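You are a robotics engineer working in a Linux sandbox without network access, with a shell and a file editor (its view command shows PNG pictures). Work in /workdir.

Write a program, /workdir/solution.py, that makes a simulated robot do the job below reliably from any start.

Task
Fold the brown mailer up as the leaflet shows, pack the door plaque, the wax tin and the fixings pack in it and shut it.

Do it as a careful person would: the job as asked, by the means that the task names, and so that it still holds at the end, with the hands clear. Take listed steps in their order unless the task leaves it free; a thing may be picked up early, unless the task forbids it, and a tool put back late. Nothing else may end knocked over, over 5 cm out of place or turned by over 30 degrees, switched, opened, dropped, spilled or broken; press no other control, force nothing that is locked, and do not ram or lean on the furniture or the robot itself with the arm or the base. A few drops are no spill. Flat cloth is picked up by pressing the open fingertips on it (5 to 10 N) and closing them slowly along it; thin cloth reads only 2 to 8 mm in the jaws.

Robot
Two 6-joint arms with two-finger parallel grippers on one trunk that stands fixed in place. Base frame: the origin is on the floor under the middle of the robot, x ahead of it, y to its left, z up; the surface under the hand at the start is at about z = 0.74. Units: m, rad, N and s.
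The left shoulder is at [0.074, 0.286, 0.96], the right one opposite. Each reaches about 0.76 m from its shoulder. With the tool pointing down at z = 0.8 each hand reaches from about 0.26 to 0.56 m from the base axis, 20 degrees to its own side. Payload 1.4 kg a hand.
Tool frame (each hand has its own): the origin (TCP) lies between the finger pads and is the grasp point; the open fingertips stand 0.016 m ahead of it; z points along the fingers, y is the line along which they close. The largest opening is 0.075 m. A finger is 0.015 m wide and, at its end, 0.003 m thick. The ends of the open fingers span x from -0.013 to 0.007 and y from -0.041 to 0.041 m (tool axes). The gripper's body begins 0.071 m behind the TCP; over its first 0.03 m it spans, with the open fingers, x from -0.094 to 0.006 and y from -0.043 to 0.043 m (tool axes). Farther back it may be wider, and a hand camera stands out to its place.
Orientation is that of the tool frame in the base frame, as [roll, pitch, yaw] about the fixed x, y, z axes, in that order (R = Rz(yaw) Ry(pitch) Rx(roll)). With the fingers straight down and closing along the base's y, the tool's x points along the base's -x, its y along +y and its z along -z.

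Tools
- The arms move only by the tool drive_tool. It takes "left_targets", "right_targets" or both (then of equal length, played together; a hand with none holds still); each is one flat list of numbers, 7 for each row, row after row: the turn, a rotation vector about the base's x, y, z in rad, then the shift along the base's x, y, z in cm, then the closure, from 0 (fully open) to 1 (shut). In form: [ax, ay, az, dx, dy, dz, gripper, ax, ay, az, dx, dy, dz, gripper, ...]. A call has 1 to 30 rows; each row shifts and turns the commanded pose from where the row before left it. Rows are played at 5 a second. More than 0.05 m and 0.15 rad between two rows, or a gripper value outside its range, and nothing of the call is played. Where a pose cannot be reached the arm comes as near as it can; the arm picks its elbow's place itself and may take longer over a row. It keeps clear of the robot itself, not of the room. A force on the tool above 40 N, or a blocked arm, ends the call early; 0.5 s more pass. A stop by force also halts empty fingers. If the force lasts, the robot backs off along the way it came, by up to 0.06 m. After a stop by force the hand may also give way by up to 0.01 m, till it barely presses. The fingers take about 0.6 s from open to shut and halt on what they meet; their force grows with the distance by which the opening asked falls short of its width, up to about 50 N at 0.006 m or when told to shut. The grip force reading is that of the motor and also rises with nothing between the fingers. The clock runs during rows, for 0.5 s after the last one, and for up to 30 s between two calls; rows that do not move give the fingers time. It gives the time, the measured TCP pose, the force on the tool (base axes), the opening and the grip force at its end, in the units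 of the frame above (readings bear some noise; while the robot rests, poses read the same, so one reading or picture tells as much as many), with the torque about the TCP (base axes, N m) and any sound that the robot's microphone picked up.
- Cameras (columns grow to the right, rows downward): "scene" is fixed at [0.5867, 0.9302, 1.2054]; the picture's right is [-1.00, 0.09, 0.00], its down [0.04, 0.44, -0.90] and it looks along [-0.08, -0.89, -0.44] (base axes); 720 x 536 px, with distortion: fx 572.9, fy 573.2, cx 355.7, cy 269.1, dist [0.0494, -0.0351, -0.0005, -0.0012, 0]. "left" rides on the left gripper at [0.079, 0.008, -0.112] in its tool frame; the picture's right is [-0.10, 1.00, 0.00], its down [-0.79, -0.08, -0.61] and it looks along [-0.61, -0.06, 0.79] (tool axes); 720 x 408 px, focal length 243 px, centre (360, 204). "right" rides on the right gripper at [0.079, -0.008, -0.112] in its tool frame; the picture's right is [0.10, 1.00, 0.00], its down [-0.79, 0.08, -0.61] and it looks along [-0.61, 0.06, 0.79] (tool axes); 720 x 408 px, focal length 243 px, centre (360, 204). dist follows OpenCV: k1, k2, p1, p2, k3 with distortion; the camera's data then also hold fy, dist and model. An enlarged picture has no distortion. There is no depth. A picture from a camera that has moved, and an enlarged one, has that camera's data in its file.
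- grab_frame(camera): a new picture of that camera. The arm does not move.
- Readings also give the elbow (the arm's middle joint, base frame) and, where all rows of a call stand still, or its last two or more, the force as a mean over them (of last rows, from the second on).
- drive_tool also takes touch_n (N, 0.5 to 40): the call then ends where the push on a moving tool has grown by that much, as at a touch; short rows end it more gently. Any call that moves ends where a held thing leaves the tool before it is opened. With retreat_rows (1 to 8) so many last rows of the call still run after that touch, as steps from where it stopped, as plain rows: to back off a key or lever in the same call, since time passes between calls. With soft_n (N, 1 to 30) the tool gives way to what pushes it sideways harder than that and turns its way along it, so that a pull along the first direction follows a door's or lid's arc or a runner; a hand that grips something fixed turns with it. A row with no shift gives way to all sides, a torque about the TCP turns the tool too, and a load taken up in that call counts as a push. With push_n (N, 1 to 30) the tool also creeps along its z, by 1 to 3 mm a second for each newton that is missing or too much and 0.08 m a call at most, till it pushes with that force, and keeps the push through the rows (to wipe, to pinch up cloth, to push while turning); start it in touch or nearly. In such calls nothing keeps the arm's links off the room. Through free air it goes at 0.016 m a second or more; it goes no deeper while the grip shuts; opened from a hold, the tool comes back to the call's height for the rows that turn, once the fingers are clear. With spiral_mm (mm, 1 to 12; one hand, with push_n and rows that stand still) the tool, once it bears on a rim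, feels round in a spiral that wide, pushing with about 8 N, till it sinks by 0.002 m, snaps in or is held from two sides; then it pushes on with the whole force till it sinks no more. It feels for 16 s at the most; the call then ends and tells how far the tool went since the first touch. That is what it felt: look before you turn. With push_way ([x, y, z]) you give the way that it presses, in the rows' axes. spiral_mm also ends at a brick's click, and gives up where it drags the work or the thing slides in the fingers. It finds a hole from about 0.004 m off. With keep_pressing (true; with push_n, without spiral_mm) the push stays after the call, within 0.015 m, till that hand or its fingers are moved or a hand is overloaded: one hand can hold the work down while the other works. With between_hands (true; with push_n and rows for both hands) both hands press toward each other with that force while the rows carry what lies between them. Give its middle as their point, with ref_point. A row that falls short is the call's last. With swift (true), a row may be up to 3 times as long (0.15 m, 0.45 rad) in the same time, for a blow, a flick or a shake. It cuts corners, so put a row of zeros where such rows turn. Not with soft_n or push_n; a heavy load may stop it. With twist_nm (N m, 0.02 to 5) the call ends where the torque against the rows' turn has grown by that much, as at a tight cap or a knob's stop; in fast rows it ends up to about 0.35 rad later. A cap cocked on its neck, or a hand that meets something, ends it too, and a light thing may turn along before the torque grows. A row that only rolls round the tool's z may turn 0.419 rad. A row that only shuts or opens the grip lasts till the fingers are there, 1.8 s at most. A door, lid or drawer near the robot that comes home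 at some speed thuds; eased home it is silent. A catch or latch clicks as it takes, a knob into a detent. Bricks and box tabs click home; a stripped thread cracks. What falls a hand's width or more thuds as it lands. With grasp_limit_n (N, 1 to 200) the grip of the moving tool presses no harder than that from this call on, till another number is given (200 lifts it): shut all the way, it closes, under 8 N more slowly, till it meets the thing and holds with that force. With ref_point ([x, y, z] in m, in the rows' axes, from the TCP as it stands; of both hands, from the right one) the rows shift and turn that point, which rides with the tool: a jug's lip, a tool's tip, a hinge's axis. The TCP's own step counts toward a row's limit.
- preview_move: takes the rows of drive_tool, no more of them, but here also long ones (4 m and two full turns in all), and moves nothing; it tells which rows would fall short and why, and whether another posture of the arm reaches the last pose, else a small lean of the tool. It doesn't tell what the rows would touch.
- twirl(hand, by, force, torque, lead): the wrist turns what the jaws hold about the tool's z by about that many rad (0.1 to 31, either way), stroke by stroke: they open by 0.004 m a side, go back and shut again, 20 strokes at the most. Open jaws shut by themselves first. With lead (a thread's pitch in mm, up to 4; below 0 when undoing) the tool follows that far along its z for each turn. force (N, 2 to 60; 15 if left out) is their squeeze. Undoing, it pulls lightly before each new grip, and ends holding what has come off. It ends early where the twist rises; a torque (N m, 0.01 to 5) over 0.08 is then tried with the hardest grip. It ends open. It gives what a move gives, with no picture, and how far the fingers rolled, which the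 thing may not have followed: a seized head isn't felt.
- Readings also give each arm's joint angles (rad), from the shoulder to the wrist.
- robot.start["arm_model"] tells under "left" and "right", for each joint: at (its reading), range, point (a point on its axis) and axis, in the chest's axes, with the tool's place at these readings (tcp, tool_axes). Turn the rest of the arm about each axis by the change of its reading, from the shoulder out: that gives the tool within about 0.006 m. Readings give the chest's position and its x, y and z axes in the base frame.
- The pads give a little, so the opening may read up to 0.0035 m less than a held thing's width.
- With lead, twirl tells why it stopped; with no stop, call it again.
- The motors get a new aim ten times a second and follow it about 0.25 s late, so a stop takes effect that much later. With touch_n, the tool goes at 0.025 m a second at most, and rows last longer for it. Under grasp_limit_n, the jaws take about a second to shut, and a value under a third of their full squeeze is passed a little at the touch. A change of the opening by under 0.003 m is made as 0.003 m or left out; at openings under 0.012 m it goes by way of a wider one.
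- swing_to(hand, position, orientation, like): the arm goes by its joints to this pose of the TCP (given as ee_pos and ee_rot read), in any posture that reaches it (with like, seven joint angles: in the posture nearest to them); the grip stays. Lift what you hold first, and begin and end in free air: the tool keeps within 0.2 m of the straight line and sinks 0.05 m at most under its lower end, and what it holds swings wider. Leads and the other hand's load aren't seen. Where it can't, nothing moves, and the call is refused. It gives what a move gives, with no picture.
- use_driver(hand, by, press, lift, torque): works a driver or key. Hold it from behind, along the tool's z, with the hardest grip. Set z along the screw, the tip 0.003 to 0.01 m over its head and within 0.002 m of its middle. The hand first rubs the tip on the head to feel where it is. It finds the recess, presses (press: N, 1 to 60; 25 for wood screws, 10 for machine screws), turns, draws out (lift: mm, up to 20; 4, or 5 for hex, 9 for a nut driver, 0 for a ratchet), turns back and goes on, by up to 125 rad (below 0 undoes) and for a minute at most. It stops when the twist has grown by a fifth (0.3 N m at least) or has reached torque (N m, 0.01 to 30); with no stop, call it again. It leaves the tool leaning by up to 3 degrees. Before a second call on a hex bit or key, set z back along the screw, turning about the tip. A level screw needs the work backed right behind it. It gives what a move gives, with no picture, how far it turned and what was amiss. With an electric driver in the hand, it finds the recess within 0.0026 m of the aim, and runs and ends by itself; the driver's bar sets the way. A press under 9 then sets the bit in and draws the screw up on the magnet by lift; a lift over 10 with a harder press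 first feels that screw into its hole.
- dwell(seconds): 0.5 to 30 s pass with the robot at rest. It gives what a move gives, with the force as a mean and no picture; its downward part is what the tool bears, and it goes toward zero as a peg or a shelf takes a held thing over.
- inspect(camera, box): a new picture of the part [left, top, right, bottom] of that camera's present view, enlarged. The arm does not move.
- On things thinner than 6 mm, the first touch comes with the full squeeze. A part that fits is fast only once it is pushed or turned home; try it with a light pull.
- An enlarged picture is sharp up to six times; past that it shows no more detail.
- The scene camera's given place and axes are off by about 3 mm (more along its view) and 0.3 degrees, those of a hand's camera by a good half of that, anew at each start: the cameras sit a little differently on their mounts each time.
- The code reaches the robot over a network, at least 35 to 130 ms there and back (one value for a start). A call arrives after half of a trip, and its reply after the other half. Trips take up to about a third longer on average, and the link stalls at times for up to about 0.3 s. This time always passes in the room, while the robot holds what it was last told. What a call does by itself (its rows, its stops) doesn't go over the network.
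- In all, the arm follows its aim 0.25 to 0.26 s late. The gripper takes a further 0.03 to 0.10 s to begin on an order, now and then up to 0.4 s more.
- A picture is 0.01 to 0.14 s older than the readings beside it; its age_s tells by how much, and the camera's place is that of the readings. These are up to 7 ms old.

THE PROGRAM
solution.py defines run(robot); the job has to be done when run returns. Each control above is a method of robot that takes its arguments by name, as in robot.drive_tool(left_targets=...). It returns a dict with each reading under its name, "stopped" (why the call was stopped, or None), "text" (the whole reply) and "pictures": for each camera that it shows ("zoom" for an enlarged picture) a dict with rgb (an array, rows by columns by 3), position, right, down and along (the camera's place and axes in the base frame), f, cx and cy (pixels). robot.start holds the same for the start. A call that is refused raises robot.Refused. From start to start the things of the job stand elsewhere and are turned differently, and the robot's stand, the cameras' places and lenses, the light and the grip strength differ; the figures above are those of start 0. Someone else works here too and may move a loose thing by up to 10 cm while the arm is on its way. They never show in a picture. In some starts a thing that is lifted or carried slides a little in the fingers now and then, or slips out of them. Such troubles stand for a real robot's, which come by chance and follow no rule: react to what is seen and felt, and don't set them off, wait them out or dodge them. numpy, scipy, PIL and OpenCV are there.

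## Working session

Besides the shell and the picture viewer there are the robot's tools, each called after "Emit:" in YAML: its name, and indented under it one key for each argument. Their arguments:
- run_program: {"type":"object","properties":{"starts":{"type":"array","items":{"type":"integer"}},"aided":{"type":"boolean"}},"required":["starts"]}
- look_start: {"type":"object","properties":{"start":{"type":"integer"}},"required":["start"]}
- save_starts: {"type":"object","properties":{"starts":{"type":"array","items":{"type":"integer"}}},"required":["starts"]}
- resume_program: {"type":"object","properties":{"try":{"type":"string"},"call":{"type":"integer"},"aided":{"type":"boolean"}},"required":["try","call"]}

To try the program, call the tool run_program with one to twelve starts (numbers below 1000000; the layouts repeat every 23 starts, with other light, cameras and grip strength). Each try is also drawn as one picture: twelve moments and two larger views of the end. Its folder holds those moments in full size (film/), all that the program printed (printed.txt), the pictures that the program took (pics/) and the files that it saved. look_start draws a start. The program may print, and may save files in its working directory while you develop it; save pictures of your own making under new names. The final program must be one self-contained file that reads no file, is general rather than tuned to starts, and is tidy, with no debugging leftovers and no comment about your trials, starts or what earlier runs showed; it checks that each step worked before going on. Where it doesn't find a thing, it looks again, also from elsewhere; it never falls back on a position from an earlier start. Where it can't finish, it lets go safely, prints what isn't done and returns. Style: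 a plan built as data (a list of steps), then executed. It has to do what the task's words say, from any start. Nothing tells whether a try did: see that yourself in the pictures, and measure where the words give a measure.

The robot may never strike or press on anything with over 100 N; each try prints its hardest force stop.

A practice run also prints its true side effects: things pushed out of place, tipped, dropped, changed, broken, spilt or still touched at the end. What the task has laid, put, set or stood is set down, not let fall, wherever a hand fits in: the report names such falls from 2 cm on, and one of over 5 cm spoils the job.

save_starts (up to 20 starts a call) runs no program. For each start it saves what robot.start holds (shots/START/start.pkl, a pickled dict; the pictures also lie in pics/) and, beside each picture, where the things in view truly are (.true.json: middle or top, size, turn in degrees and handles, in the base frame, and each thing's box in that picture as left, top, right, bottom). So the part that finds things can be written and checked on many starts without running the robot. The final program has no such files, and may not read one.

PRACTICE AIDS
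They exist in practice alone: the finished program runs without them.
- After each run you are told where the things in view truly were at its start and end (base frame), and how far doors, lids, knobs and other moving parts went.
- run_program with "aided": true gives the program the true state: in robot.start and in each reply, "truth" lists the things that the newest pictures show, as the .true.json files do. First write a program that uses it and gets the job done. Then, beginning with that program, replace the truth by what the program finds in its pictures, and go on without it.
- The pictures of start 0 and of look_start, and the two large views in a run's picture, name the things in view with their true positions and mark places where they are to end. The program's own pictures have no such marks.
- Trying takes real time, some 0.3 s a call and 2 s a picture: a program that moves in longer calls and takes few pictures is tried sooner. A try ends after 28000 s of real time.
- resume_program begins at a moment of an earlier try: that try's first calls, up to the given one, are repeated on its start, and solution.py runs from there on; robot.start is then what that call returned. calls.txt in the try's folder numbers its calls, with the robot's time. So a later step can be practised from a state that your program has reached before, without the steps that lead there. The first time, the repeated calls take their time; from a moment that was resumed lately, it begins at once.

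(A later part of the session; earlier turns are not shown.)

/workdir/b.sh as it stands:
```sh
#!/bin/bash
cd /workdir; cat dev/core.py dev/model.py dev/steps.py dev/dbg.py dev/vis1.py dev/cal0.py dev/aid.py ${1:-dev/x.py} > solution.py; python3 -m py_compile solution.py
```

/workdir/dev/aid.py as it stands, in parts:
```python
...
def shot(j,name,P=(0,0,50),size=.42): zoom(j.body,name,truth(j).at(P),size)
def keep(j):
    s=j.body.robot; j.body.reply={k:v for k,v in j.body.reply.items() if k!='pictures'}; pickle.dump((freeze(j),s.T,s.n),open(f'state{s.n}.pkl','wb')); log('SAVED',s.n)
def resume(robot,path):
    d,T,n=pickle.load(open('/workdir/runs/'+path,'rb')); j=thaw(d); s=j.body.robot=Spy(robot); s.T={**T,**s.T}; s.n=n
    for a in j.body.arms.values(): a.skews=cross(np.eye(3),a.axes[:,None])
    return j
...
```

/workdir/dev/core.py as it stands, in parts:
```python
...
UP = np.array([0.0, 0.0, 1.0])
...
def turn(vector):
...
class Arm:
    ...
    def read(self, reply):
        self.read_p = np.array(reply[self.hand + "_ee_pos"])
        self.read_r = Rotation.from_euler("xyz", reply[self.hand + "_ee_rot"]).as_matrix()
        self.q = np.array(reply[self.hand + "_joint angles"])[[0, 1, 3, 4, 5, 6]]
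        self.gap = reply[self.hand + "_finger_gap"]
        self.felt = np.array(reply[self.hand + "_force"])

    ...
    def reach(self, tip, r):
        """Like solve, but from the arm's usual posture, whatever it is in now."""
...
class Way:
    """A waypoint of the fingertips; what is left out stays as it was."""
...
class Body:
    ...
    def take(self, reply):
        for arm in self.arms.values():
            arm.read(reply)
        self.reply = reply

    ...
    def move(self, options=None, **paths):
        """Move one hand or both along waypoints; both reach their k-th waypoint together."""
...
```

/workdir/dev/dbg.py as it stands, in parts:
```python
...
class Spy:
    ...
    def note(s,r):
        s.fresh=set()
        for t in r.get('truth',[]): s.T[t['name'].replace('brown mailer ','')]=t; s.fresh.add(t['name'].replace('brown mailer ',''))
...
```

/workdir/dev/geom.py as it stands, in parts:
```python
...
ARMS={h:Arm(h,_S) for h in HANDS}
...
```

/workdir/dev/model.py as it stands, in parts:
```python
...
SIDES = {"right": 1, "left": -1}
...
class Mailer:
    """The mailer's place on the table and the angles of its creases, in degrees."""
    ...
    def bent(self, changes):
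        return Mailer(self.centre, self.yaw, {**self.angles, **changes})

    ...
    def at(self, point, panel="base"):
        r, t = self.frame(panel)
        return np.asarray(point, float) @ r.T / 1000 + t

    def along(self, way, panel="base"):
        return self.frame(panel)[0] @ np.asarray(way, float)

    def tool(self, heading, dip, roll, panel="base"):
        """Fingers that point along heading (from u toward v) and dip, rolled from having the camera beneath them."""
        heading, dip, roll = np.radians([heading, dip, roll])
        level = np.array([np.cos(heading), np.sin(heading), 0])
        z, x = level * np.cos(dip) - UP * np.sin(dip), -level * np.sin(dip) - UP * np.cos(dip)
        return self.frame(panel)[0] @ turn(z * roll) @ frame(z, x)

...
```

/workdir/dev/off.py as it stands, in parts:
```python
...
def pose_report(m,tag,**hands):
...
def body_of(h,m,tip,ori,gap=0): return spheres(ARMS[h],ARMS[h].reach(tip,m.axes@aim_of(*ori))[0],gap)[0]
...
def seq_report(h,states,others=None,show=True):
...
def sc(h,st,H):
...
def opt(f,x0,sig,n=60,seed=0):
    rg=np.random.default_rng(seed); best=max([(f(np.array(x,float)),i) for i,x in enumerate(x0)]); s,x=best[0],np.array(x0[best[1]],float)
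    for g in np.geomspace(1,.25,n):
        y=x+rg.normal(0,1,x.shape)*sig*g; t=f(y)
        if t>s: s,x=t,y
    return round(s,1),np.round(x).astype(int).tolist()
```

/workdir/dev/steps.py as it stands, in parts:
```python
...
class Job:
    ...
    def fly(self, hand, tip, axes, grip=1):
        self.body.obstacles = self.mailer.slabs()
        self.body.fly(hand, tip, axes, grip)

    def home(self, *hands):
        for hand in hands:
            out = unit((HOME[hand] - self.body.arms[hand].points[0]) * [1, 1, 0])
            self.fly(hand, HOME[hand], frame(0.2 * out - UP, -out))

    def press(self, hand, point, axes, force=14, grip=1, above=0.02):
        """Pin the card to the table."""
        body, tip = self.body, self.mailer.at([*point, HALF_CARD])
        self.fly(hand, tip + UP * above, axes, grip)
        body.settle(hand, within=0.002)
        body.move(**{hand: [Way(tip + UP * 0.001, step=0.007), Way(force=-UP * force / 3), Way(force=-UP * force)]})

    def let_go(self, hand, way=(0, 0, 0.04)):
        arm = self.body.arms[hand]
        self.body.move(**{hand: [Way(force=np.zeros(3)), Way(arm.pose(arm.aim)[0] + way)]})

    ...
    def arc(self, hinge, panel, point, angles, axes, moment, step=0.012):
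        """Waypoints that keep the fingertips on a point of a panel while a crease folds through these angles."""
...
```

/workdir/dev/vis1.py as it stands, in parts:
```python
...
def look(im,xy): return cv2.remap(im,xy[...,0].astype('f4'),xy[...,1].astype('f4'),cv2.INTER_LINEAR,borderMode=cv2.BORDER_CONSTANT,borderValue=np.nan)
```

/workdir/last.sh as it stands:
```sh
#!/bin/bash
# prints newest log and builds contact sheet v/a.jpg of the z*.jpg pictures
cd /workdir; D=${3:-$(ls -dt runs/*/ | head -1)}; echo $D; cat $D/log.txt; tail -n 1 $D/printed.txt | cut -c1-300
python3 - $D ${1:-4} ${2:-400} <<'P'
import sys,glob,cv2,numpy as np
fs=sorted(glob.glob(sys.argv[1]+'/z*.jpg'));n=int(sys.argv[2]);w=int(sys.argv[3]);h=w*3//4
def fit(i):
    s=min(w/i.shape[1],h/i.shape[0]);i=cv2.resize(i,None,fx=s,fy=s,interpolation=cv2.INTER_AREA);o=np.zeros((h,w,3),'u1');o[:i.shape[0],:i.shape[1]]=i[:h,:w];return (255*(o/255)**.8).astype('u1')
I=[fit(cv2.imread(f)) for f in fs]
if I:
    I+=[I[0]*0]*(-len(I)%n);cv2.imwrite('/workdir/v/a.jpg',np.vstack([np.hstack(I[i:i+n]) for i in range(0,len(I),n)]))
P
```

```bash
cd /workdir && ./last.sh 3 500
```

```text
runs/046_start8/
#105 t240 grasp L[-5,95,243] e[0,3,-3] F[2,1,0] gap2.6 R[36,-90,-7] e[-5,-4,-9] F[-2,-4,18] | back=76 lid=10 RBE=-1 | 413,190,-26.0  
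#107 t249 reared L[-6,-78,289] e[0,0,-2] F[-1,2,-3] gap2.6 R[35,-75,-7] e[-4,-3,-9] F[-2,-5,18] | front=38 back=77 lid=9 tuck=-1 RBE=-1 RO=1 | 408,177,-26.0 tilt39 
#111 t259 free L[-1,96,297] e[3,1,1] F[-1,-1,-2] gap44.5 R[35,-137,42] e[-2,0,0] F[0,1,-2] | front=19 back=76 lid=10 | 414,190,-25.0  
SAVED 111
#115 t267 hold L[-44,7,-1] e[-4,-1,-3] F[1,0,26] | front=19 back=76 lid=10 RBE=-1 LBE=-1 | 414,190,-25.0  
#117 t275 under R[53,-125,10] e[-2,-4,-2] F[-1,-2,1] | front=20 back=76 lid=10 LBE=-1 | 414,190,-25.3  
#120 t281 top R[56,-29,41] e[1,1,0] F[1,1,2] | front=133 back=76 lid=10 RBE=-1 LBE=-1 | 415,191,-25.0  
#121 t290 held L[-45,5,-1] e[-5,-1,-3] F[1,-1,26] R[55,-30,41] e[1,1,0] F[1,0,2] | front=132 back=76 lid=10 RBE=-1 LBE=-1 | 415,191,-25.0  
#125 t296 free R[52,-137,79] e[-3,1,-3] F[0,1,-2] | front=77 back=76 lid=10 LBE=-1 | 415,191,-25.0  
SAVED 126
```

View /workdir/v/a.jpg

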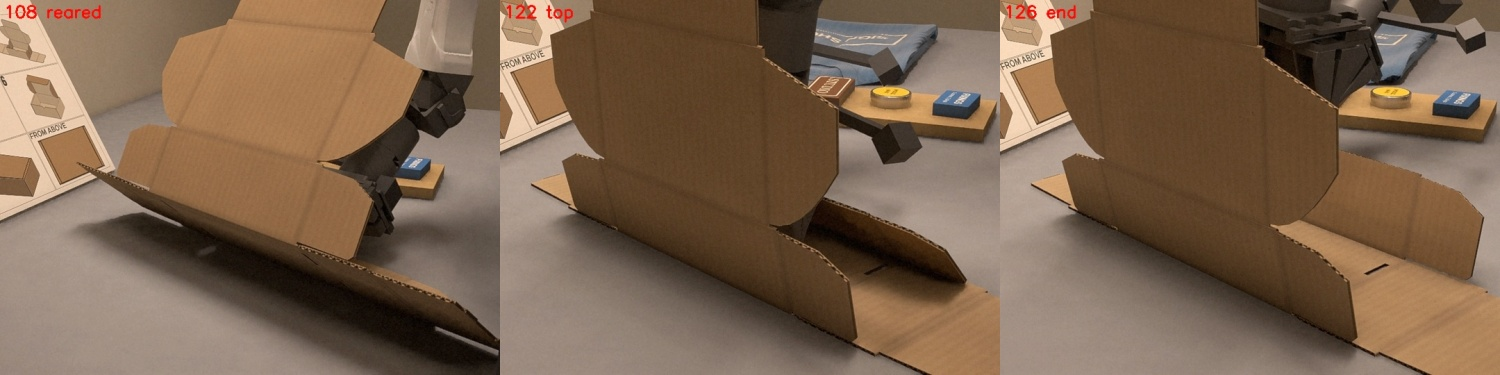

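```bash
cd /workdir && cat >> dev/steps.py <<'E'

    def carry(self, hand, u, slant, places):
        """Take the front wall by its top and slide the box through these places."""
        body = self.body

        def stance(m, height=121):
            upright = turn(m.along([np.radians(90 - m.angles["front"]), 0, 0]))
            return Way(m.at([u, -height, 0], "front"), upright @ m.tool(90 - 90 * np.sign(slant), abs(slant), 0), step=0.016)

        m = self.mailer
        first = stance(m, 160)
        self.fly(hand, first.tip, first.axes, 0.4)
        body.move(**{hand: [stance(m), Way(grip=1)]}, options={"grasp_limit_n": 40})
        self.note("grasp", hand)
        ways = []
        for place in places:
            for part in (0.25, 0.5, 0.75, 1):
                x, y, yaw = np.array(place) * part + np.r_[m.centre[:2], m.yaw] * (1 - part)
                ways.append(stance(Mailer((x, y), yaw, m.angles)))
            m = Mailer(place[:2], place[2], m.angles)
        body.move(**{hand: ways})
        self.note("there", hand)
        body.move(**{hand: [Way(grip=0.4), Way(), stance(m, 165)]})
        self.look()
        self.note("free", hand)

    def fold_ear(self, side, wall, attitude, top=148):
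        body, m, sign = self.body, self.mailer, SIDES[side]
        ear, axes = f"{side} {wall} ear", m.tool(*attitude)
        point = (sign * 148, 92 if wall == "back" else -92, -4)
        start = m.angles[ear]
        first = m.bent({ear: start - 22}).at(point, ear)
        self.fly(side, first - axes[:, 2] * 0.04, axes)
        body.move(**{side: [Way(first)]})
        self.note("behind", side)
        body.move(**{side: self.arc(ear, ear, point, [start], axes, 0) + self.arc(ear, ear, point, np.linspace(start + 10, 80, 5), axes, 0.1, step=0.009)})
        self.note("half", side)
        body.move(**{side: self.arc(ear, ear, point, np.linspace(95, top, 4), axes, 0.1, step=0.009)})
        body.take(body.robot.dwell(seconds=6))
        self.note("top", side)
        shot(self, ear)
        ways = self.arc(ear, ear, point, np.linspace(top - 15, 70, 4), axes, 0)
        body.move(**{side: ways + [Way(ways[-1].tip - axes[:, 2] * 0.04)]})
        self.look()
        self.note("free", side)
E
cat > o1.py <<'E'
exec(open('dev/off.py').read())
A={'back':76,'lid':10,'front':77}
for c in((.385,.32),(.385,.30),(.37,.30)):
  m=Mailer(c,-88).bent(A); print(c)
  for u in(125,90,60,30):
    for at in((160,40,90),(160,30,90),(150,28,90),(160,24,90),(160,30,-90)):
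        q,miss=ARMS['right'].reach(m.at([u,-10,1.5]),m.tool(*at))
        if miss<.002: pose_report(m,f'{u} {at}',right=(m.at([u,-10,1.5]),m.tool(*at),0,('base','right outer'))); break
E
python3 o1.py
```

```text
(0.385, 0.32)
125 (160, 40, 90) | R: q[0.8,1.0,1.6,-0.3,1.3,1.3] table=11
90 (160, 40, 90) | R: q[0.9,1.1,1.4,-0.3,1.3,1.3] table=11
60 (160, 40, 90) | R: q[0.9,1.2,1.3,-0.2,1.3,1.4] table=11
30 (160, 40, 90) | R: q[1.0,1.3,1.1,-0.1,1.3,1.4] table=11
(0.385, 0.3)
125 (160, 40, 90) | R: q[0.8,1.0,1.7,-0.4,1.2,1.3] table=11
90 (160, 40, 90) | R: q[0.9,1.0,1.5,-0.3,1.3,1.3] table=11
60 (160, 40, 90) | R: q[0.9,1.1,1.4,-0.2,1.3,1.3] table=11
30 (160, 40, 90) | R: q[0.9,1.2,1.2,-0.1,1.3,1.4] table=11
(0.37, 0.3)
125 (160, 40, 90) | R: q[0.8,1.0,1.8,-0.4,1.2,1.3] table=11
90 (160, 40, 90) | R: q[0.9,1.0,1.6,-0.3,1.3,1.3] table=11
60 (160, 40, 90) | R: q[0.9,1.1,1.5,-0.3,1.3,1.4] table=11
30 (160, 40, 90) | R: q[1.0,1.2,1.3,-0.2,1.3,1.4] table=11
```

```bash
cd /workdir && cat > dev/x.py <<'E'
def run(robot):
    j=resume(robot,'046_start8/state126.pkl'); b=j.body; b.worst=0; b.obstacles=[]
    j.home('right')
    j.carry('left',-70,77,[(.39,.31,-40),(.385,.31,-88)]); shot(j,'P2',size=.6); keep(j)
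    j.let_go('left',(0,.05,.03))
    j.press('right',(55,-5),j.mailer.tool(160,42,90),force=20); j.note('hold','right')
    j.fold_ear('left','back',(25,45,200))
    j.fold_ear('left','front',(18,33,-95))
    j.let_go('right',j.mailer.along([.03,0,.04])); shot(j,'end'); keep(j)
E
./b.sh
```

```text
(no output)
```

Emit:
resume_program:
  try: "046_start8"
  call: 126
  aided: true

```text
start 8: the program ran to its end; ended at 369 s after 25 calls; force stops 0; side effects: none; picture: runs/047_start8/film.png
truly, at the start (base frame, m): brown mailer middle [0.376, 0.112, 0.741], turned -59.0 degrees; door plaque middle [0.474, -0.234, 0.765], turned 93.0 degrees; brown mailer inside top [0.38, 0.114, 0.743], turned -59.0 degrees; wax tin middle [0.394, -0.234, 0.765], turned 90.0 degrees; fixings pack middle [0.314, -0.234, 0.765], turned 85.0 degrees; order board middle [0.394, -0.234, 0.748], turned 90.0 degrees; brown mailer front wall middle [0.288, 0.059, 0.741], turned to 0.0 degrees (shut 90.0, open 0.0); brown mailer right front ear middle [0.359, -0.056, 0.741], turned to -0.0 degrees (shut 90.0, open 0.0); brown mailer left front ear middle [0.22, 0.175, 0.741], turned to -0.0 degrees (shut 90.0, open 0.0); brown mailer right outer wall middle [0.451, -0.012, 0.741], turned to 0.0 degrees (shut 90.0, open 0.0); brown mailer back wall middle [0.465, 0.165, 0.741], turned to -0.0 degrees (shut 90.0, open 0.0); brown mailer left outer wall middle [0.301, 0.236, 0.741], turned to 0.0 degrees (shut 90.0, open 0.0); brown mailer right wall top middle [0.472, -0.046, 0.741], turned to 0.0 degrees (shut 90.0, open 0.0); brown mailer left wall top middle [0.281, 0.27, 0.741], turned to 0.0 degrees (shut 90.0, open 0.0); brown mailer right back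 ear middle [0.533, 0.049, 0.741], turned to 0.0 degrees (shut 90.0, open 0.0); brown mailer right inner wall middle [0.492, -0.08, 0.741], turned to 0.0 degrees (shut 90.0, open 0.0)
truly, at the end (base frame, m): brown mailer middle [0.383, 0.31, 0.741], turned -89.0 degrees; door plaque middle [0.474, -0.234, 0.765], turned 93.0 degrees; brown mailer inside top [0.387, 0.31, 0.743], turned -89.0 degrees; wax tin middle [0.394, -0.234, 0.765], turned 90.0 degrees; fixings pack middle [0.314, -0.234, 0.765], turned 85.0 degrees; brown mailer left front ear middle [0.327, 0.412, 0.786], turned to 94.4 degrees (shut 90.0, open 0.0); brown mailer right outer wall middle [0.386, 0.165, 0.742], turned to 0.0 degrees (shut 90.0, open 0.0); brown mailer right front ear middle [0.306, 0.173, 0.774], turned to 0.0 degrees (shut 90.0, open 0.0); brown mailer left wall top middle [0.378, 0.495, 0.742], turned to -0.0 degrees (shut 90.0, open 0.0); brown mailer left outer wall middle [0.379, 0.455, 0.742], turned to 0.0 degrees (shut 90.0, open 0.0); brown mailer left inner wall middle [0.377, 0.534, 0.741], turned to 0.0 degrees (shut 90.0, open 0.0); brown mailer right wall top middle [0.387, 0.126, 0.742], turned to -0.0 degrees (shut 90.0, open 0.0); brown mailer right back ear middle [0.474, 0.177, 0.77], turned to -1.2 degrees (shut 90.0, open 0.0); brown mailer front wall middle [0.302, 0.308, 0.775], turned to 66.4 degrees (shut 90.0, open 0.0); brown mailer right inner wall middle [0.388, 0.086, 0.742], turned to -0.0 degrees (shut 90.0, open 0.0); brown mailer back wall middle [0.471, 0.312, 0.771], turned to 54.5 degrees (shut 90.0, open 0.0)
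truly, parts that move: brown mailer front wall turns from 90 (shut) to 0 (open) degrees: 0 at the start, 0 to 133.8 on the way, 66.4 at the end; brown mailer right front ear turns from 90 (shut) to 0 (open) degrees: -0 at the start, -0 to -0 on the way, 0 at the end; brown mailer left front ear turns from 90 (shut) to 0 (open) degrees: -0 at the start, -0.5 to 160.1 on the way, 94.4 at the end; brown mailer right outer wall turns from 90 (shut) to 0 (open) degrees: 0 at the start, 0 to 1.4 on the way, 0 at the end; brown mailer back wall turns from 90 (shut) to 0 (open) degrees: -0 at the start, -0 to 77.8 on the way, 54.5 at the end; brown mailer left outer wall turns from 90 (shut) to 0 (open) degrees: 0 at the start, 0 to 0.8 on the way, 0 at the end; brown mailer right wall top turns from 90 (shut) to 0 (open) degrees: 0 at the start, 0 to 0 on the way, -0 at the end; brown mailer left wall top turns from 90 (shut) to 0 (open) degrees: 0 at the start, 0 to 0 on the way, -0 at the end
```

```bash
cd /workdir && ./last.sh 2 640
```

```text
runs/047_start8/
#129 t305 grasp L[-73,-76,49] e[-3,3,-4] F[0,1,1] gap2.7 | front=77 back=76 lid=10 LBE=-1 | 415,191,-25.4  
#130 t310 there L[-73,-77,52] e[-4,-2,-2] F[1,-1,0] gap2.7 | front=78 back=75 lid=10 LBE=-1 | 383,313,-86.6  
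#131 t312 free L[-69,-81,95] e[1,3,-1] F[0,0,-2] gap44.7 | front=77 back=75 lid=10 LBE=-1 | 381,310,-88.0  
SAVED 132
#135 t323 hold R[60,-16,-11] e[5,-11,-13] F[5,-3,23] | front=77 back=75 lid=10 RBE=-1 | 381,310,-87.9  MISS 9
#137 t332 behind L[-147,84,22] e[-3,-6,3] F[-2,-2,5] | front=77 back=54 RBE=-1 LBE=-6 | 383,310,-88.7  
#138 t334 half L[-110,23,36] e[7,-6,0] F[-1,1,0] | front=77 back=54 RBE=-1 LBE=-1 | 383,310,-88.7  
#140 t343 top L[-71,49,29] e[0,4,-2] F[0,1,0] | front=77 back=54 lid=10 RBE=-1 LBE=-1 | 383,310,-88.7  
#142 t346 free L[-150,20,62] e[0,0,-1] F[-1,0,0] | front=77 back=54 RBE=-1 LBE=-1 | 383,310,-88.7  
#144 t352 behind L[-146,-95,21] e[-2,-3,0] F[-2,0,0] | front=66 back=54 RBE=-1 LFE=3 | 383,310,-88.7  
#145 t354 half L[-116,-32,36] e[0,0,2] F[-3,1,0] | front=76 back=54 RBE=-1 LFE=82 LBE=-1 | 383,310,-88.7  
#147 t363 top L[-67,-52,34] e[3,-5,3] F[-2,1,0] | front=66 back=54 RBE=-1 LFE=160 LBE=-1 | 383,310,-88.7  
#149 t366 free L[-158,-41,52] e[-3,3,-3] F[2,-1,1] | front=66 back=54 RBE=-1 LFE=94 LBE=-1 | 383,310,-88.7  
SAVED 151
```

View /workdir/v/a.jpg

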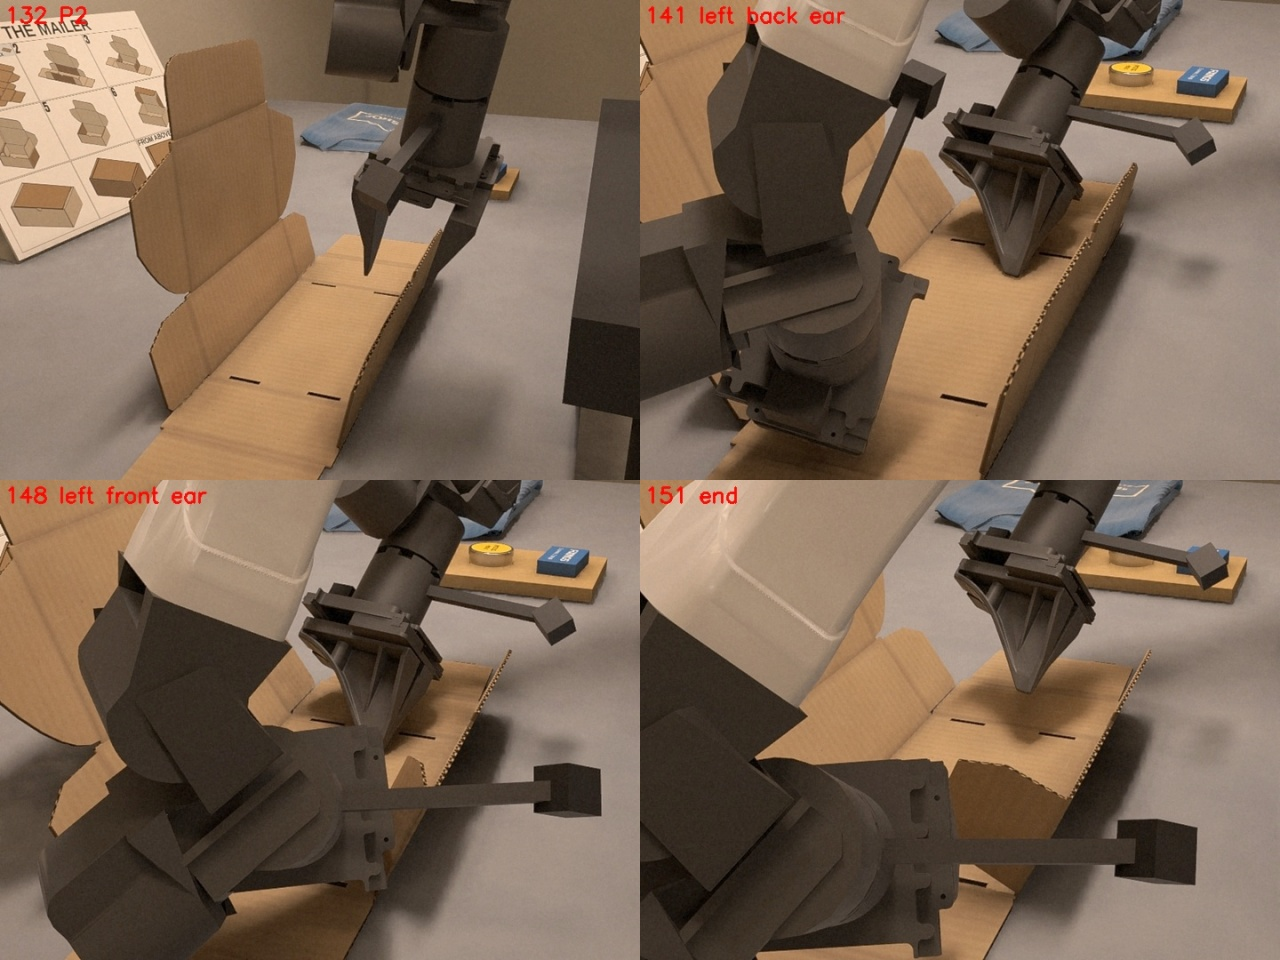

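```bash
cd /workdir && python3 - <<'E'
s=open('dev/steps.py').read()
a=s.index('    def fold_ear')
s=s[:a]+'''    def fold_ear(self, side, wall, attitude, top=140):
        body, m, sign = self.body, self.mailer, SIDES[side]
        ear, axes = f"{side} {wall} ear", m.tool(*attitude)

        def stance(angle, moment=0.1):
            upright = np.interp(angle, [30, 100], [m.angles[wall], 84])
            self.mailer = m.bent({wall: upright})
            point = (sign * 151, (1 if wall == "back" else -1) * np.interp(angle, [30, 120], [92, 82]), -4)
            way = self.arc(ear, ear, point, [angle], axes, moment, step=0.009)[0]
            self.mailer = m
            return way

        start = m.angles[ear]
        first = stance(start, 0)
        self.fly(side, first.tip - m.along(UP, ear) * 0.03, axes)
        body.move(**{side: [Way(first.tip - m.along(UP, ear) * 0.015)]})
        self.note("behind", side)
        body.move(**{side: [first] + [stance(angle) for angle in np.linspace(start + 10, 80, 5)]})
        self.note("half", side)
        body.move(**{side: [stance(angle) for angle in np.linspace(95, top, 4)]})
        body.take(body.robot.dwell(seconds=6))
        self.note("top", side)
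        shot(self, ear)
        ways = [stance(angle, 0) for angle in np.linspace(top - 15, 70, 4)]
        body.move(**{side: ways + [Way(ways[-1].tip - axes[:, 2] * 0.04)]})
        self.look()
        self.note("free", side)
'''
open('dev/steps.py','w').write(s)
E
cat > o1.py <<'E'
exec(open('dev/off.py').read())
A={'back':76,'lid':10,'front':77}
m=Mailer((.385,.31),-88).bent(A)
def ear_states(m,side,wall,att,top=140):
    ear=f'{side} {wall} ear'; s=SIDES[side]; R=m.tool(*att); st=[]
    for a in(-99,0,40,80,110,top):
        k=m.bent({wall:np.interp(a,[30,100],[m.angles[wall],84]),ear:max(a,0)})
        p=k.at((s*151,(1 if wall=='back' else -1)*np.interp(a,[30,120],[92,82]),-4-30*(a<0)),ear)
        st.append((k,p,R,0,(ear,) if a>=0 else ()))
    return st
H=body_of('right',m,m.at([70,-5,1.5]),(160,42,90))
for w,att in(('back',(25,45,200)),('front',(18,33,-95))): print(w); seq_report('left',ear_states(m,'left',w,att),H)
m=m.bent({'left back ear':88,'left front ear':88})
for hp,ha in(((-40,-5),(40,70,0)),((-40,-10),(20,65,0))):
  pose_report(m,'hold',left=(m.at([*hp,1.5]),m.tool(*ha),0,('base',)))
H=body_of('left',m,m.at([*hp,1.5]),ha)
for w,att in(('back',(160,26,-60)),('front',(187,28,-55))): print(w); seq_report('right',ear_states(m,'right',w,att),H)
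E
python3 o1.py
```

```text
back
    0 [-0.7  1.2  1.   1.1  0.8  0.9] {'left back ear': 5, 'table': 6, 'left inner': 7, 'left wing': 14}
    1 [-0.7  1.1  1.2  1.1  0.8  0.8] {'left back ear': 5, 'left inner': 10, 'table': 13}
    2 [-0.8  1.   1.4  1.   0.8  0.8] {'left back ear': 3, 'left inner': 16, 'table': 19}
    3 [-0.8  0.9  1.6  0.8  0.8  0.8] {'left back ear': 9, 'left inner': 13, 'table': 16}
    4 [-0.7  0.9  1.7  0.7  0.8  0.9] {'left top': 8, 'left outer': 8, 'left inner': 8, 'table': 11}
    5 [-0.7  0.9  1.8  0.7  0.8  1. ] {'left outer': 5, 'left top': 8, 'table': 8, 'left inner': 9}
front
    0 [-1.   1.1  1.6  1.3  0.8 -0.9] {'BODY': 3, 'left front ear': 14, 'joint3': 18}
    1 [-0.9  1.1  1.5  1.3  0.8 -0.8] {'left front ear': 5, 'BODY': 10, 'joint3': 16}
    2 [-0.9  1.1  1.4  1.3  0.8 -0.7] {'left front ear': 10, 'joint3': 16}
    3 [-0.8  1.1  1.5  1.2  0.7 -0.6] {'left front ear': 12}
    4 [-0.7  1.   1.6  1.1  0.7 -0.6] {'left front ear': 11, 'base': 18}
    5 [-0.7  1.   1.7  1.   0.7 -0.5] {'left front ear': 8, 'front': 12, 'base': 16}
hold           | L: q[-0.2,0.5,2.2,0.3,1.3,-1.0] 
hold           | L: q[-0.3,0.5,2.2,0.4,1.1,-1.5] 
back
    0 [ 0.7  1.1  1.6 -0.6  1.1 -1.3] {'right back ear': -5, 'table': 20}
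    1 [ 0.8  1.   1.7 -0.7  1.2 -1.3] {'right back ear': 6}
    2 [ 0.8  0.9  1.8 -0.7  1.2 -1.2] {'right back ear': 7}
    3 [ 0.9  1.   1.8 -0.7  1.3 -1.2] {'right front ear': 5, 'right back ear': 11, 'right outer': 20}
    4 [ 1.   1.   1.7 -0.7  1.3 -1.2] {'right front ear': -5, 'right back ear': 14, 'base': 15, 'front': 15}
    5 [ 1.   1.1  1.5 -0.6  1.3 -1.2] {'right front ear': -3, 'front': 1, 'right back ear': 12, 'base': 13}
front
    0 [ 1.   0.8  2.2 -0.8  0.9 -1.4] {'right front ear': 18}
    1 [ 0.9  0.8  2.1 -0.7  0.9 -1.4] {'right front ear': 4, 'right outer': 17}
    2 [ 0.9  0.8  1.9 -0.5  0.8 -1.5] {'right front ear': 10}
    3 [ 0.9  0.9  1.8 -0.4  0.8 -1.5] {'right front ear': 14, 'right outer': 19}
    4 [ 0.9  1.   1.7 -0.4  0.9 -1.4] {'right front ear': 14, 'base': 15, 'right outer': 18}
    5 [ 0.9  1.   1.6 -0.4  0.9 -1.4] {'right front ear': -1, 'front': -1, 'base': 12}
```

```bash
cd /workdir && cat > o1.py <<'E'
exec(open('dev/off.py').read())
A={'back':76,'lid':10,'front':77}
m=Mailer((.385,.31),-88).bent(A)
def ear_states(m,side,wall,x,top=135):
    ear=f'{side} {wall} ear'; s=SIDES[side]; st=[]
    for a in(-99,0,50,100,top):
        t=max(a,0)/top; R=m.tool(*(np.array(x[:3])*(1-t)+np.array(x[3:])*t))
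        k=m.bent({wall:np.interp(a,[30,100],[m.angles[wall],84]),ear:max(a,0)})
        p=k.at((s*151,(1 if wall=='back' else -1)*np.interp(a,[30,120],[92,82]),-4-25*(a<0)),ear)
        st.append((k,p,R,0,(ear,) if a>=0 else ()))
    return st
import sys
def go(m,side,w,x0,H):
    s,x=opt(lambda x:sc(side,ear_states(m,side,w,x),H),x0,np.array([10,6,15]*2),n=130); print(side,w,s,x); seq_report(side,ear_states(m,side,w,x),H)
if sys.argv[1]=='l':
    H=body_of('right',m,m.at([70,-5,1.5]),(160,42,90))
    go(m,'left','back',[(25,45,200)*2,(15,45,200,25,48,190)],H); go(m,'left','front',[(18,33,-95)*2,(10,35,-95,10,35,-80)],H)
else:
    m=m.bent({'left back ear':88,'left front ear':88})
    H=body_of('left',m,m.at([-40,-10,1.5]),(20,65,0))
    go(m,'right','back',[(160,26,-60)*2,(175,26,-60,165,28,-40),(175,30,-30,165,30,0)],H); go(m.bent({'right back ear':88}),'right','front',[(187,28,-55)*2,(187,28,-55,195,30,-40)],H)
E
(OMP_NUM_THREADS=1 python3 o1.py l > /tmp/l.txt &  OMP_NUM_THREADS=1 python3 o1.py r > /tmp/r.txt; wait); cat /tmp/l.txt /tmp/r.txt
```

```text
left back -0.5 [20, 46, 242, 22, 52, 220]
    0 [-0.7  1.4  0.6  1.4  0.8  0.1] {'left back ear': 5, 'joint3': 14, 'elbow': 18}
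    1 [-0.7  1.3  0.9  1.3  0.8  0.1] {'left back ear': 4, 'joint3': 20}
    2 [-0.7  1.   1.3  1.1  0.9  0.2] {'left back ear': 6}
    3 [-0.7  0.9  1.6  0.8  0.9  0.4] {'left back ear': 10}
    4 [-0.6  0.9  1.7  0.7  0.9  0.6] {'left back ear': 11, 'left wing': 12, 'base': 17}
left front 2.3 [31, 23, -61, 12, 36, -86]
    0 [-1.1  1.   1.7  1.3  0.6 -1.5] {'left front ear': 15, 'joint3': 16, 'table': 17, 'BODY': 19}
    1 [-1.   1.   1.6  1.3  0.6 -1.4] {'left front ear': 6, 'BODY': 16, 'joint3': 17}
    2 [-0.9  1.   1.5  1.3  0.6 -1.1] {'left front ear': 13, 'joint3': 18}
    3 [-0.7  1.   1.5  1.2  0.7 -0.9] {'left front ear': 11, 'base': 18, 'left outer': 20}
    4 [-0.7  0.9  1.6  1.1  0.7 -0.7] {'left front ear': 9, 'base': 16}
right back 1.4 [191, 18, -65, 166, 39, -50]
    0 [ 0.6  1.2  1.2 -0.2  0.5 -1.8] {'right back ear': 8, 'table': 9, 'joint5': 18}
    1 [ 0.6  1.2  1.4 -0.3  0.5 -1.8] {'right back ear': 6, 'table': 15, 'right inner': 19, 'joint5': 20}
    2 [ 0.7  1.   1.7 -0.4  0.8 -1.5] {'right back ear': 9}
    3 [ 0.9  1.   1.6 -0.3  1.1 -1.3] {'right back ear': 14, 'base': 16, 'right outer': 16, 'right front ear': 18}
    4 [ 0.9  1.1  1.3 -0.1  1.3 -1.1] {'base': 13, 'right back ear': 13}
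right front 1.9 [168, 29, -42, 203, 26, -65]
    0 [ 1.1  0.8  2.2 -0.9  1.3 -0.9] {'table': 12, 'BODY': 15}
    1 [ 1.   0.8  2.2 -0.8  1.2 -0.9] {'right front ear': 5, 'right outer': 17, 'table': 17}
    2 [ 0.9  0.8  1.9 -0.6  0.9 -1.3] {'right front ear': 12}
    3 [ 0.8  1.   1.6 -0.3  0.7 -1.6] {'right front ear': 14, 'base': 16, 'right outer': 17, 'right back ear': 19}
    4 [ 0.9  1.1  1.4 -0.1  0.6 -1.9] {'joint5': 12, 'base': 13, 'right front ear': 14, 'front': 16}
```

```bash
cd /workdir && python3 - <<'E'
s=open('dev/steps.py').read()
s=s.replace('def fold_ear(self, side, wall, attitude, top=140):','def fold_ear(self, side, wall, early, late, top=138):')
s=s.replace('''ear, axes = f"{side} {wall} ear", m.tool(*attitude)
''','''ear = f"{side} {wall} ear"
''')
s=s.replace('''            way = self.arc(ear, ear, point, [angle], axes, moment, step=0.009)[0]''','''            axes = m.tool(*np.add(early, np.subtract(late, early) * max(angle, 0) / top))
            way = self.arc(ear, ear, point, [angle], axes, moment, step=0.009)[0]''')
s=s.replace('self.fly(side, first.tip - m.along(UP, ear) * 0.03, axes)','self.fly(side, first.tip - m.along(UP, ear) * 0.028, first.axes)')
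s=s.replace('Way(ways[-1].tip - axes[:, 2] * 0.04)]})\n        self.look()\n        self.note("free", side)','Way(ways[-1].tip - ways[-1].axes[:, 2] * 0.03)]})\n        self.look()\n        self.note("free", side)')
open('dev/steps.py','w').write(s)
E
cat > dev/x.py <<'E'
def run(robot):
    j=resume(robot,'047_start8/state132.pkl'); b=j.body; b.worst=0; b.obstacles=[]
    j.let_go('left',(0,.05,.03))
    j.press('right',(70,-5),j.mailer.tool(160,42,90),force=18); j.note('hold','right')
    j.fold_ear('left','back',(20,45,230),(22,50,215))
    j.fold_ear('left','front',(28,25,-65),(14,35,-85))
    j.let_go('right',j.mailer.along([.1,0,.08])); keep(j)
    j.press('left',(-40,-10),j.mailer.tool(20,65,0),force=18); j.note('hold','left')
    j.fold_ear('right','back',(188,21,-62),(166,37,-52))
    j.fold_ear('right','front',(172,29,-45),(195,28,-58))
    j.let_go('left',(0,.03,.12)); j.note('end'); shot(j,'end'); keep(j)
E
./b.sh
```

```text
(no output)
```

Emit:
resume_program:
  try: "047_start8"
  call: 132
  aided: true

```text
start 8: the program ran to its end; ended at 432 s after 41 calls; force stops 0; side effects: none; picture: runs/048_start8/film.png
truly, at the start (base frame, m): brown mailer middle [0.376, 0.112, 0.741], turned -59.0 degrees; door plaque middle [0.474, -0.234, 0.765], turned 93.0 degrees; brown mailer inside top [0.38, 0.114, 0.743], turned -59.0 degrees; wax tin middle [0.394, -0.234, 0.765], turned 90.0 degrees; fixings pack middle [0.314, -0.234, 0.765], turned 85.0 degrees; order board middle [0.394, -0.234, 0.748], turned 90.0 degrees; brown mailer front wall middle [0.288, 0.059, 0.741], turned to 0.0 degrees (shut 90.0, open 0.0); brown mailer right front ear middle [0.359, -0.056, 0.741], turned to -0.0 degrees (shut 90.0,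 open 0.0); brown mailer left front ear middle [0.22, 0.175, 0.741], turned to -0.0 degrees (shut 90.0, open 0.0); brown mailer right outer wall middle [0.451, -0.012, 0.741], turned to 0.0 degrees (shut 90.0, open 0.0); brown mailer back wall middle [0.465, 0.165, 0.741], turned to -0.0 degrees (shut 90.0, open 0.0); brown mailer left outer wall middle [0.301, 0.236, 0.741], turned to 0.0 degrees (shut 90.0, open 0.0); brown mailer right wall top middle [0.472, -0.046, 0.741], turned to 0.0 degrees (shut 90.0, open 0.0); brown mailer left wall top middle [0.281, 0.27, 0.741], turned to 0.0 degrees (shut 90.0, open 0.0); brown mailer right back ear middle [0.533, 0.049, 0.741], turned to 0.0 degrees (shut 90.0, open 0.0); brown mailer right inner wall middle [0.492, -0.08, 0.741], turned to 0.0 degrees (shut 90.0, open 0.0)
truly, at the end (base frame, m): brown mailer middle [0.373, 0.31, 0.741], turned -84.0 degrees; door plaque middle [0.474, -0.234, 0.765], turned 93.0 degrees; brown mailer inside top [0.377, 0.311, 0.743], turned -84.0 degrees; wax tin middle [0.394, -0.234, 0.765], turned 90.0 degrees; fixings pack middle [0.314, -0.234, 0.765], turned 85.0 degrees; brown mailer right wall top middle [0.393, 0.127, 0.742], turned to -0.0 degrees (shut 90.0, open 0.0); brown mailer right outer wall middle [0.389, 0.166, 0.742], turned to 0.1 degrees (shut 90.0, open 0.0); brown mailer right front ear middle [0.304, 0.167, 0.772], turned to -1.5 degrees (shut 90.0, open 0.0); brown mailer right inner wall middle [0.397, 0.088, 0.742], turned to -0.0 degrees (shut 90.0, open 0.0); brown mailer right back ear middle [0.438, 0.207, 0.786], turned to 81.6 degrees (shut 90.0, open 0.0); brown mailer left back ear middle [0.415, 0.425, 0.786], turned to 81.0 degrees (shut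 90.0, open 0.0); brown mailer left lid wing middle [0.47, 0.446, 0.872], turned to 0.0 degrees (shut 90.0, open 0.0); brown mailer left front ear middle [0.275, 0.436, 0.772], turned to -1.4 degrees (shut 90.0, open 0.0); brown mailer lid middle [0.483, 0.322, 0.872], turned to 10.0 degrees (shut 90.0, open 0.0); brown mailer front wall middle [0.29, 0.302, 0.773], turned to 61.3 degrees (shut 90.0, open 0.0); brown mailer left outer wall middle [0.358, 0.455, 0.742], turned to 0.0 degrees (shut 90.0, open 0.0)
truly, parts that move: brown mailer front wall turns from 90 (shut) to 0 (open) degrees: 0 at the start, 0 to 78 on the way, 61.3 at the end; brown mailer right front ear turns from 90 (shut) to 0 (open) degrees: -0 at the start, -4.2 to -0 on the way, -1.5 at the end; brown mailer left front ear turns from 90 (shut) to 0 (open) degrees: -0 at the start, -7.3 to -0 on the way, -1.4 at the end; brown mailer right outer wall turns from 90 (shut) to 0 (open) degrees: 0 at the start, 0 to 0.2 on the way, 0.1 at the end; brown mailer back wall turns from 90 (shut) to 0 (open) degrees: -0 at the start, -0 to 77.1 on the way, 66.5 at the end; brown mailer left outer wall turns from 90 (shut) to 0 (open) degrees: 0 at the start, 0 to 0.1 on the way, 0 at the end; brown mailer right wall top turns from 90 (shut) to 0 (open) degrees: 0 at the start, 0 to 0 on the way, -0 at the end; brown mailer left wall top turns from 90 (shut) to 0 (open) degrees: 0 at the start, 0 to 0 on the way, -0 at the end
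```

```bash
cd /workdir && ./last.sh 3 500
```

```text
runs/048_start8/
#138 t326 hold R[74,-12,-8] e[4,-7,-10] F[5,-3,21] | front=77 back=75 RBE=-1 | 381,310,-87.9  MISS 9
#141 t335 behind L[-150,94,15] e[1,1,-4] F[-2,2,-1] | front=77 back=75 RBE=-1 LBE=5 | 381,310,-87.9  
#142 t338 half L[-111,19,28] e[6,-6,1] F[-1,1,-1] | front=77 back=77 RBE=-1 LBE=93 | 381,310,-87.9  
#144 t347 top L[-73,37,17] e[0,3,-2] F[-2,0,-1] | front=77 back=73 RBE=-1 LBE=139 | 381,310,-87.9  
#146 t350 free L[-144,23,49] e[0,1,-1] F[0,1,-1] | front=77 RBE=-1 LBE=81 | 381,310,-87.9  
#148 t357 behind L[-159,-67,21] e[-3,6,0] F[1,0,1] | front=60 back=73 RBE=-1 LFE=-4 LBE=81 | 374,311,-83.6  
#149 t360 half L[-110,-11,28] e[7,-2,1] F[-2,0,-2] | front=61 back=73 RBE=-1 LFE=-2 LBE=81 | 374,311,-83.6  
#151 t369 top L[-70,-34,21] e[3,-12,2] F[-1,1,-1] | front=61 back=73 RBE=-1 LFE=-2 LBE=82 | 374,311,-83.6  
#153 t372 free L[-152,-16,43] e[-3,3,0] F[1,-1,2] | front=61 back=72 RBE=-1 LFE=-2 LBE=81 | 374,311,-83.6  
SAVED 154
#156 t384 hold L[-44,-14,3] e[-4,-4,1] F[0,0,22] | front=61 back=72 RBE=-1 LFE=-2 LBE=81 | 374,311,-83.6  
#159 t394 behind R[153,92,10] e[2,-2,-9] F[0,2,-1] | front=61 back=72 LFE=-2 LBE=81 | 374,311,-83.6  
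#160 t397 half R[109,11,23] e[-8,-15,-4] F[0,1,0] | front=61 back=74 RBE=86 LFE=-2 LBE=81 | 374,311,-83.6  
#162 t406 top R[68,41,30] e[-5,6,11] F[2,-2,1] | front=61 back=67 RBE=139 LFE=-1 LBE=81 | 374,311,-83.6  
#164 t409 free R[154,27,38] e[3,-1,-5] F[-2,1,-2] | front=61 back=66 RBE=82 LFE=-1 LBE=81 | 374,311,-83.6  
#166 t414 behind R[146,-87,22] e[-4,7,9] F[0,0,0] | front=46 back=66 RFE=-4 RBE=82 LFE=-1 LBE=81 | 373,310,-83.9  
#167 t417 half R[107,-23,44] e[-9,3,14] F[2,-1,1] | front=61 back=66 RFE=-1 RBE=82 LFE=-1 LBE=81 | 373,310,-83.9  
#169 t426 top R[66,-46,20] e[-6,-13,1] F[2,-1,2] | front=61 back=66 RFE=-1 RBE=82 LFE=-1 LBE=81 | 373,310,-83.9  
#171 t429 free R[152,-31,40] e[2,-3,-6] F[-1,1,-1] | front=61 back=66 RFE=-2 RBE=82 LFE=-1 LBE=81 | 373,310,-83.9  
#172 t432 end | front=61 lid=10 RFE=-2 RBE=82 LFE=-1 LBE=81 | 373,310,-83.9  
SAVED 173
```

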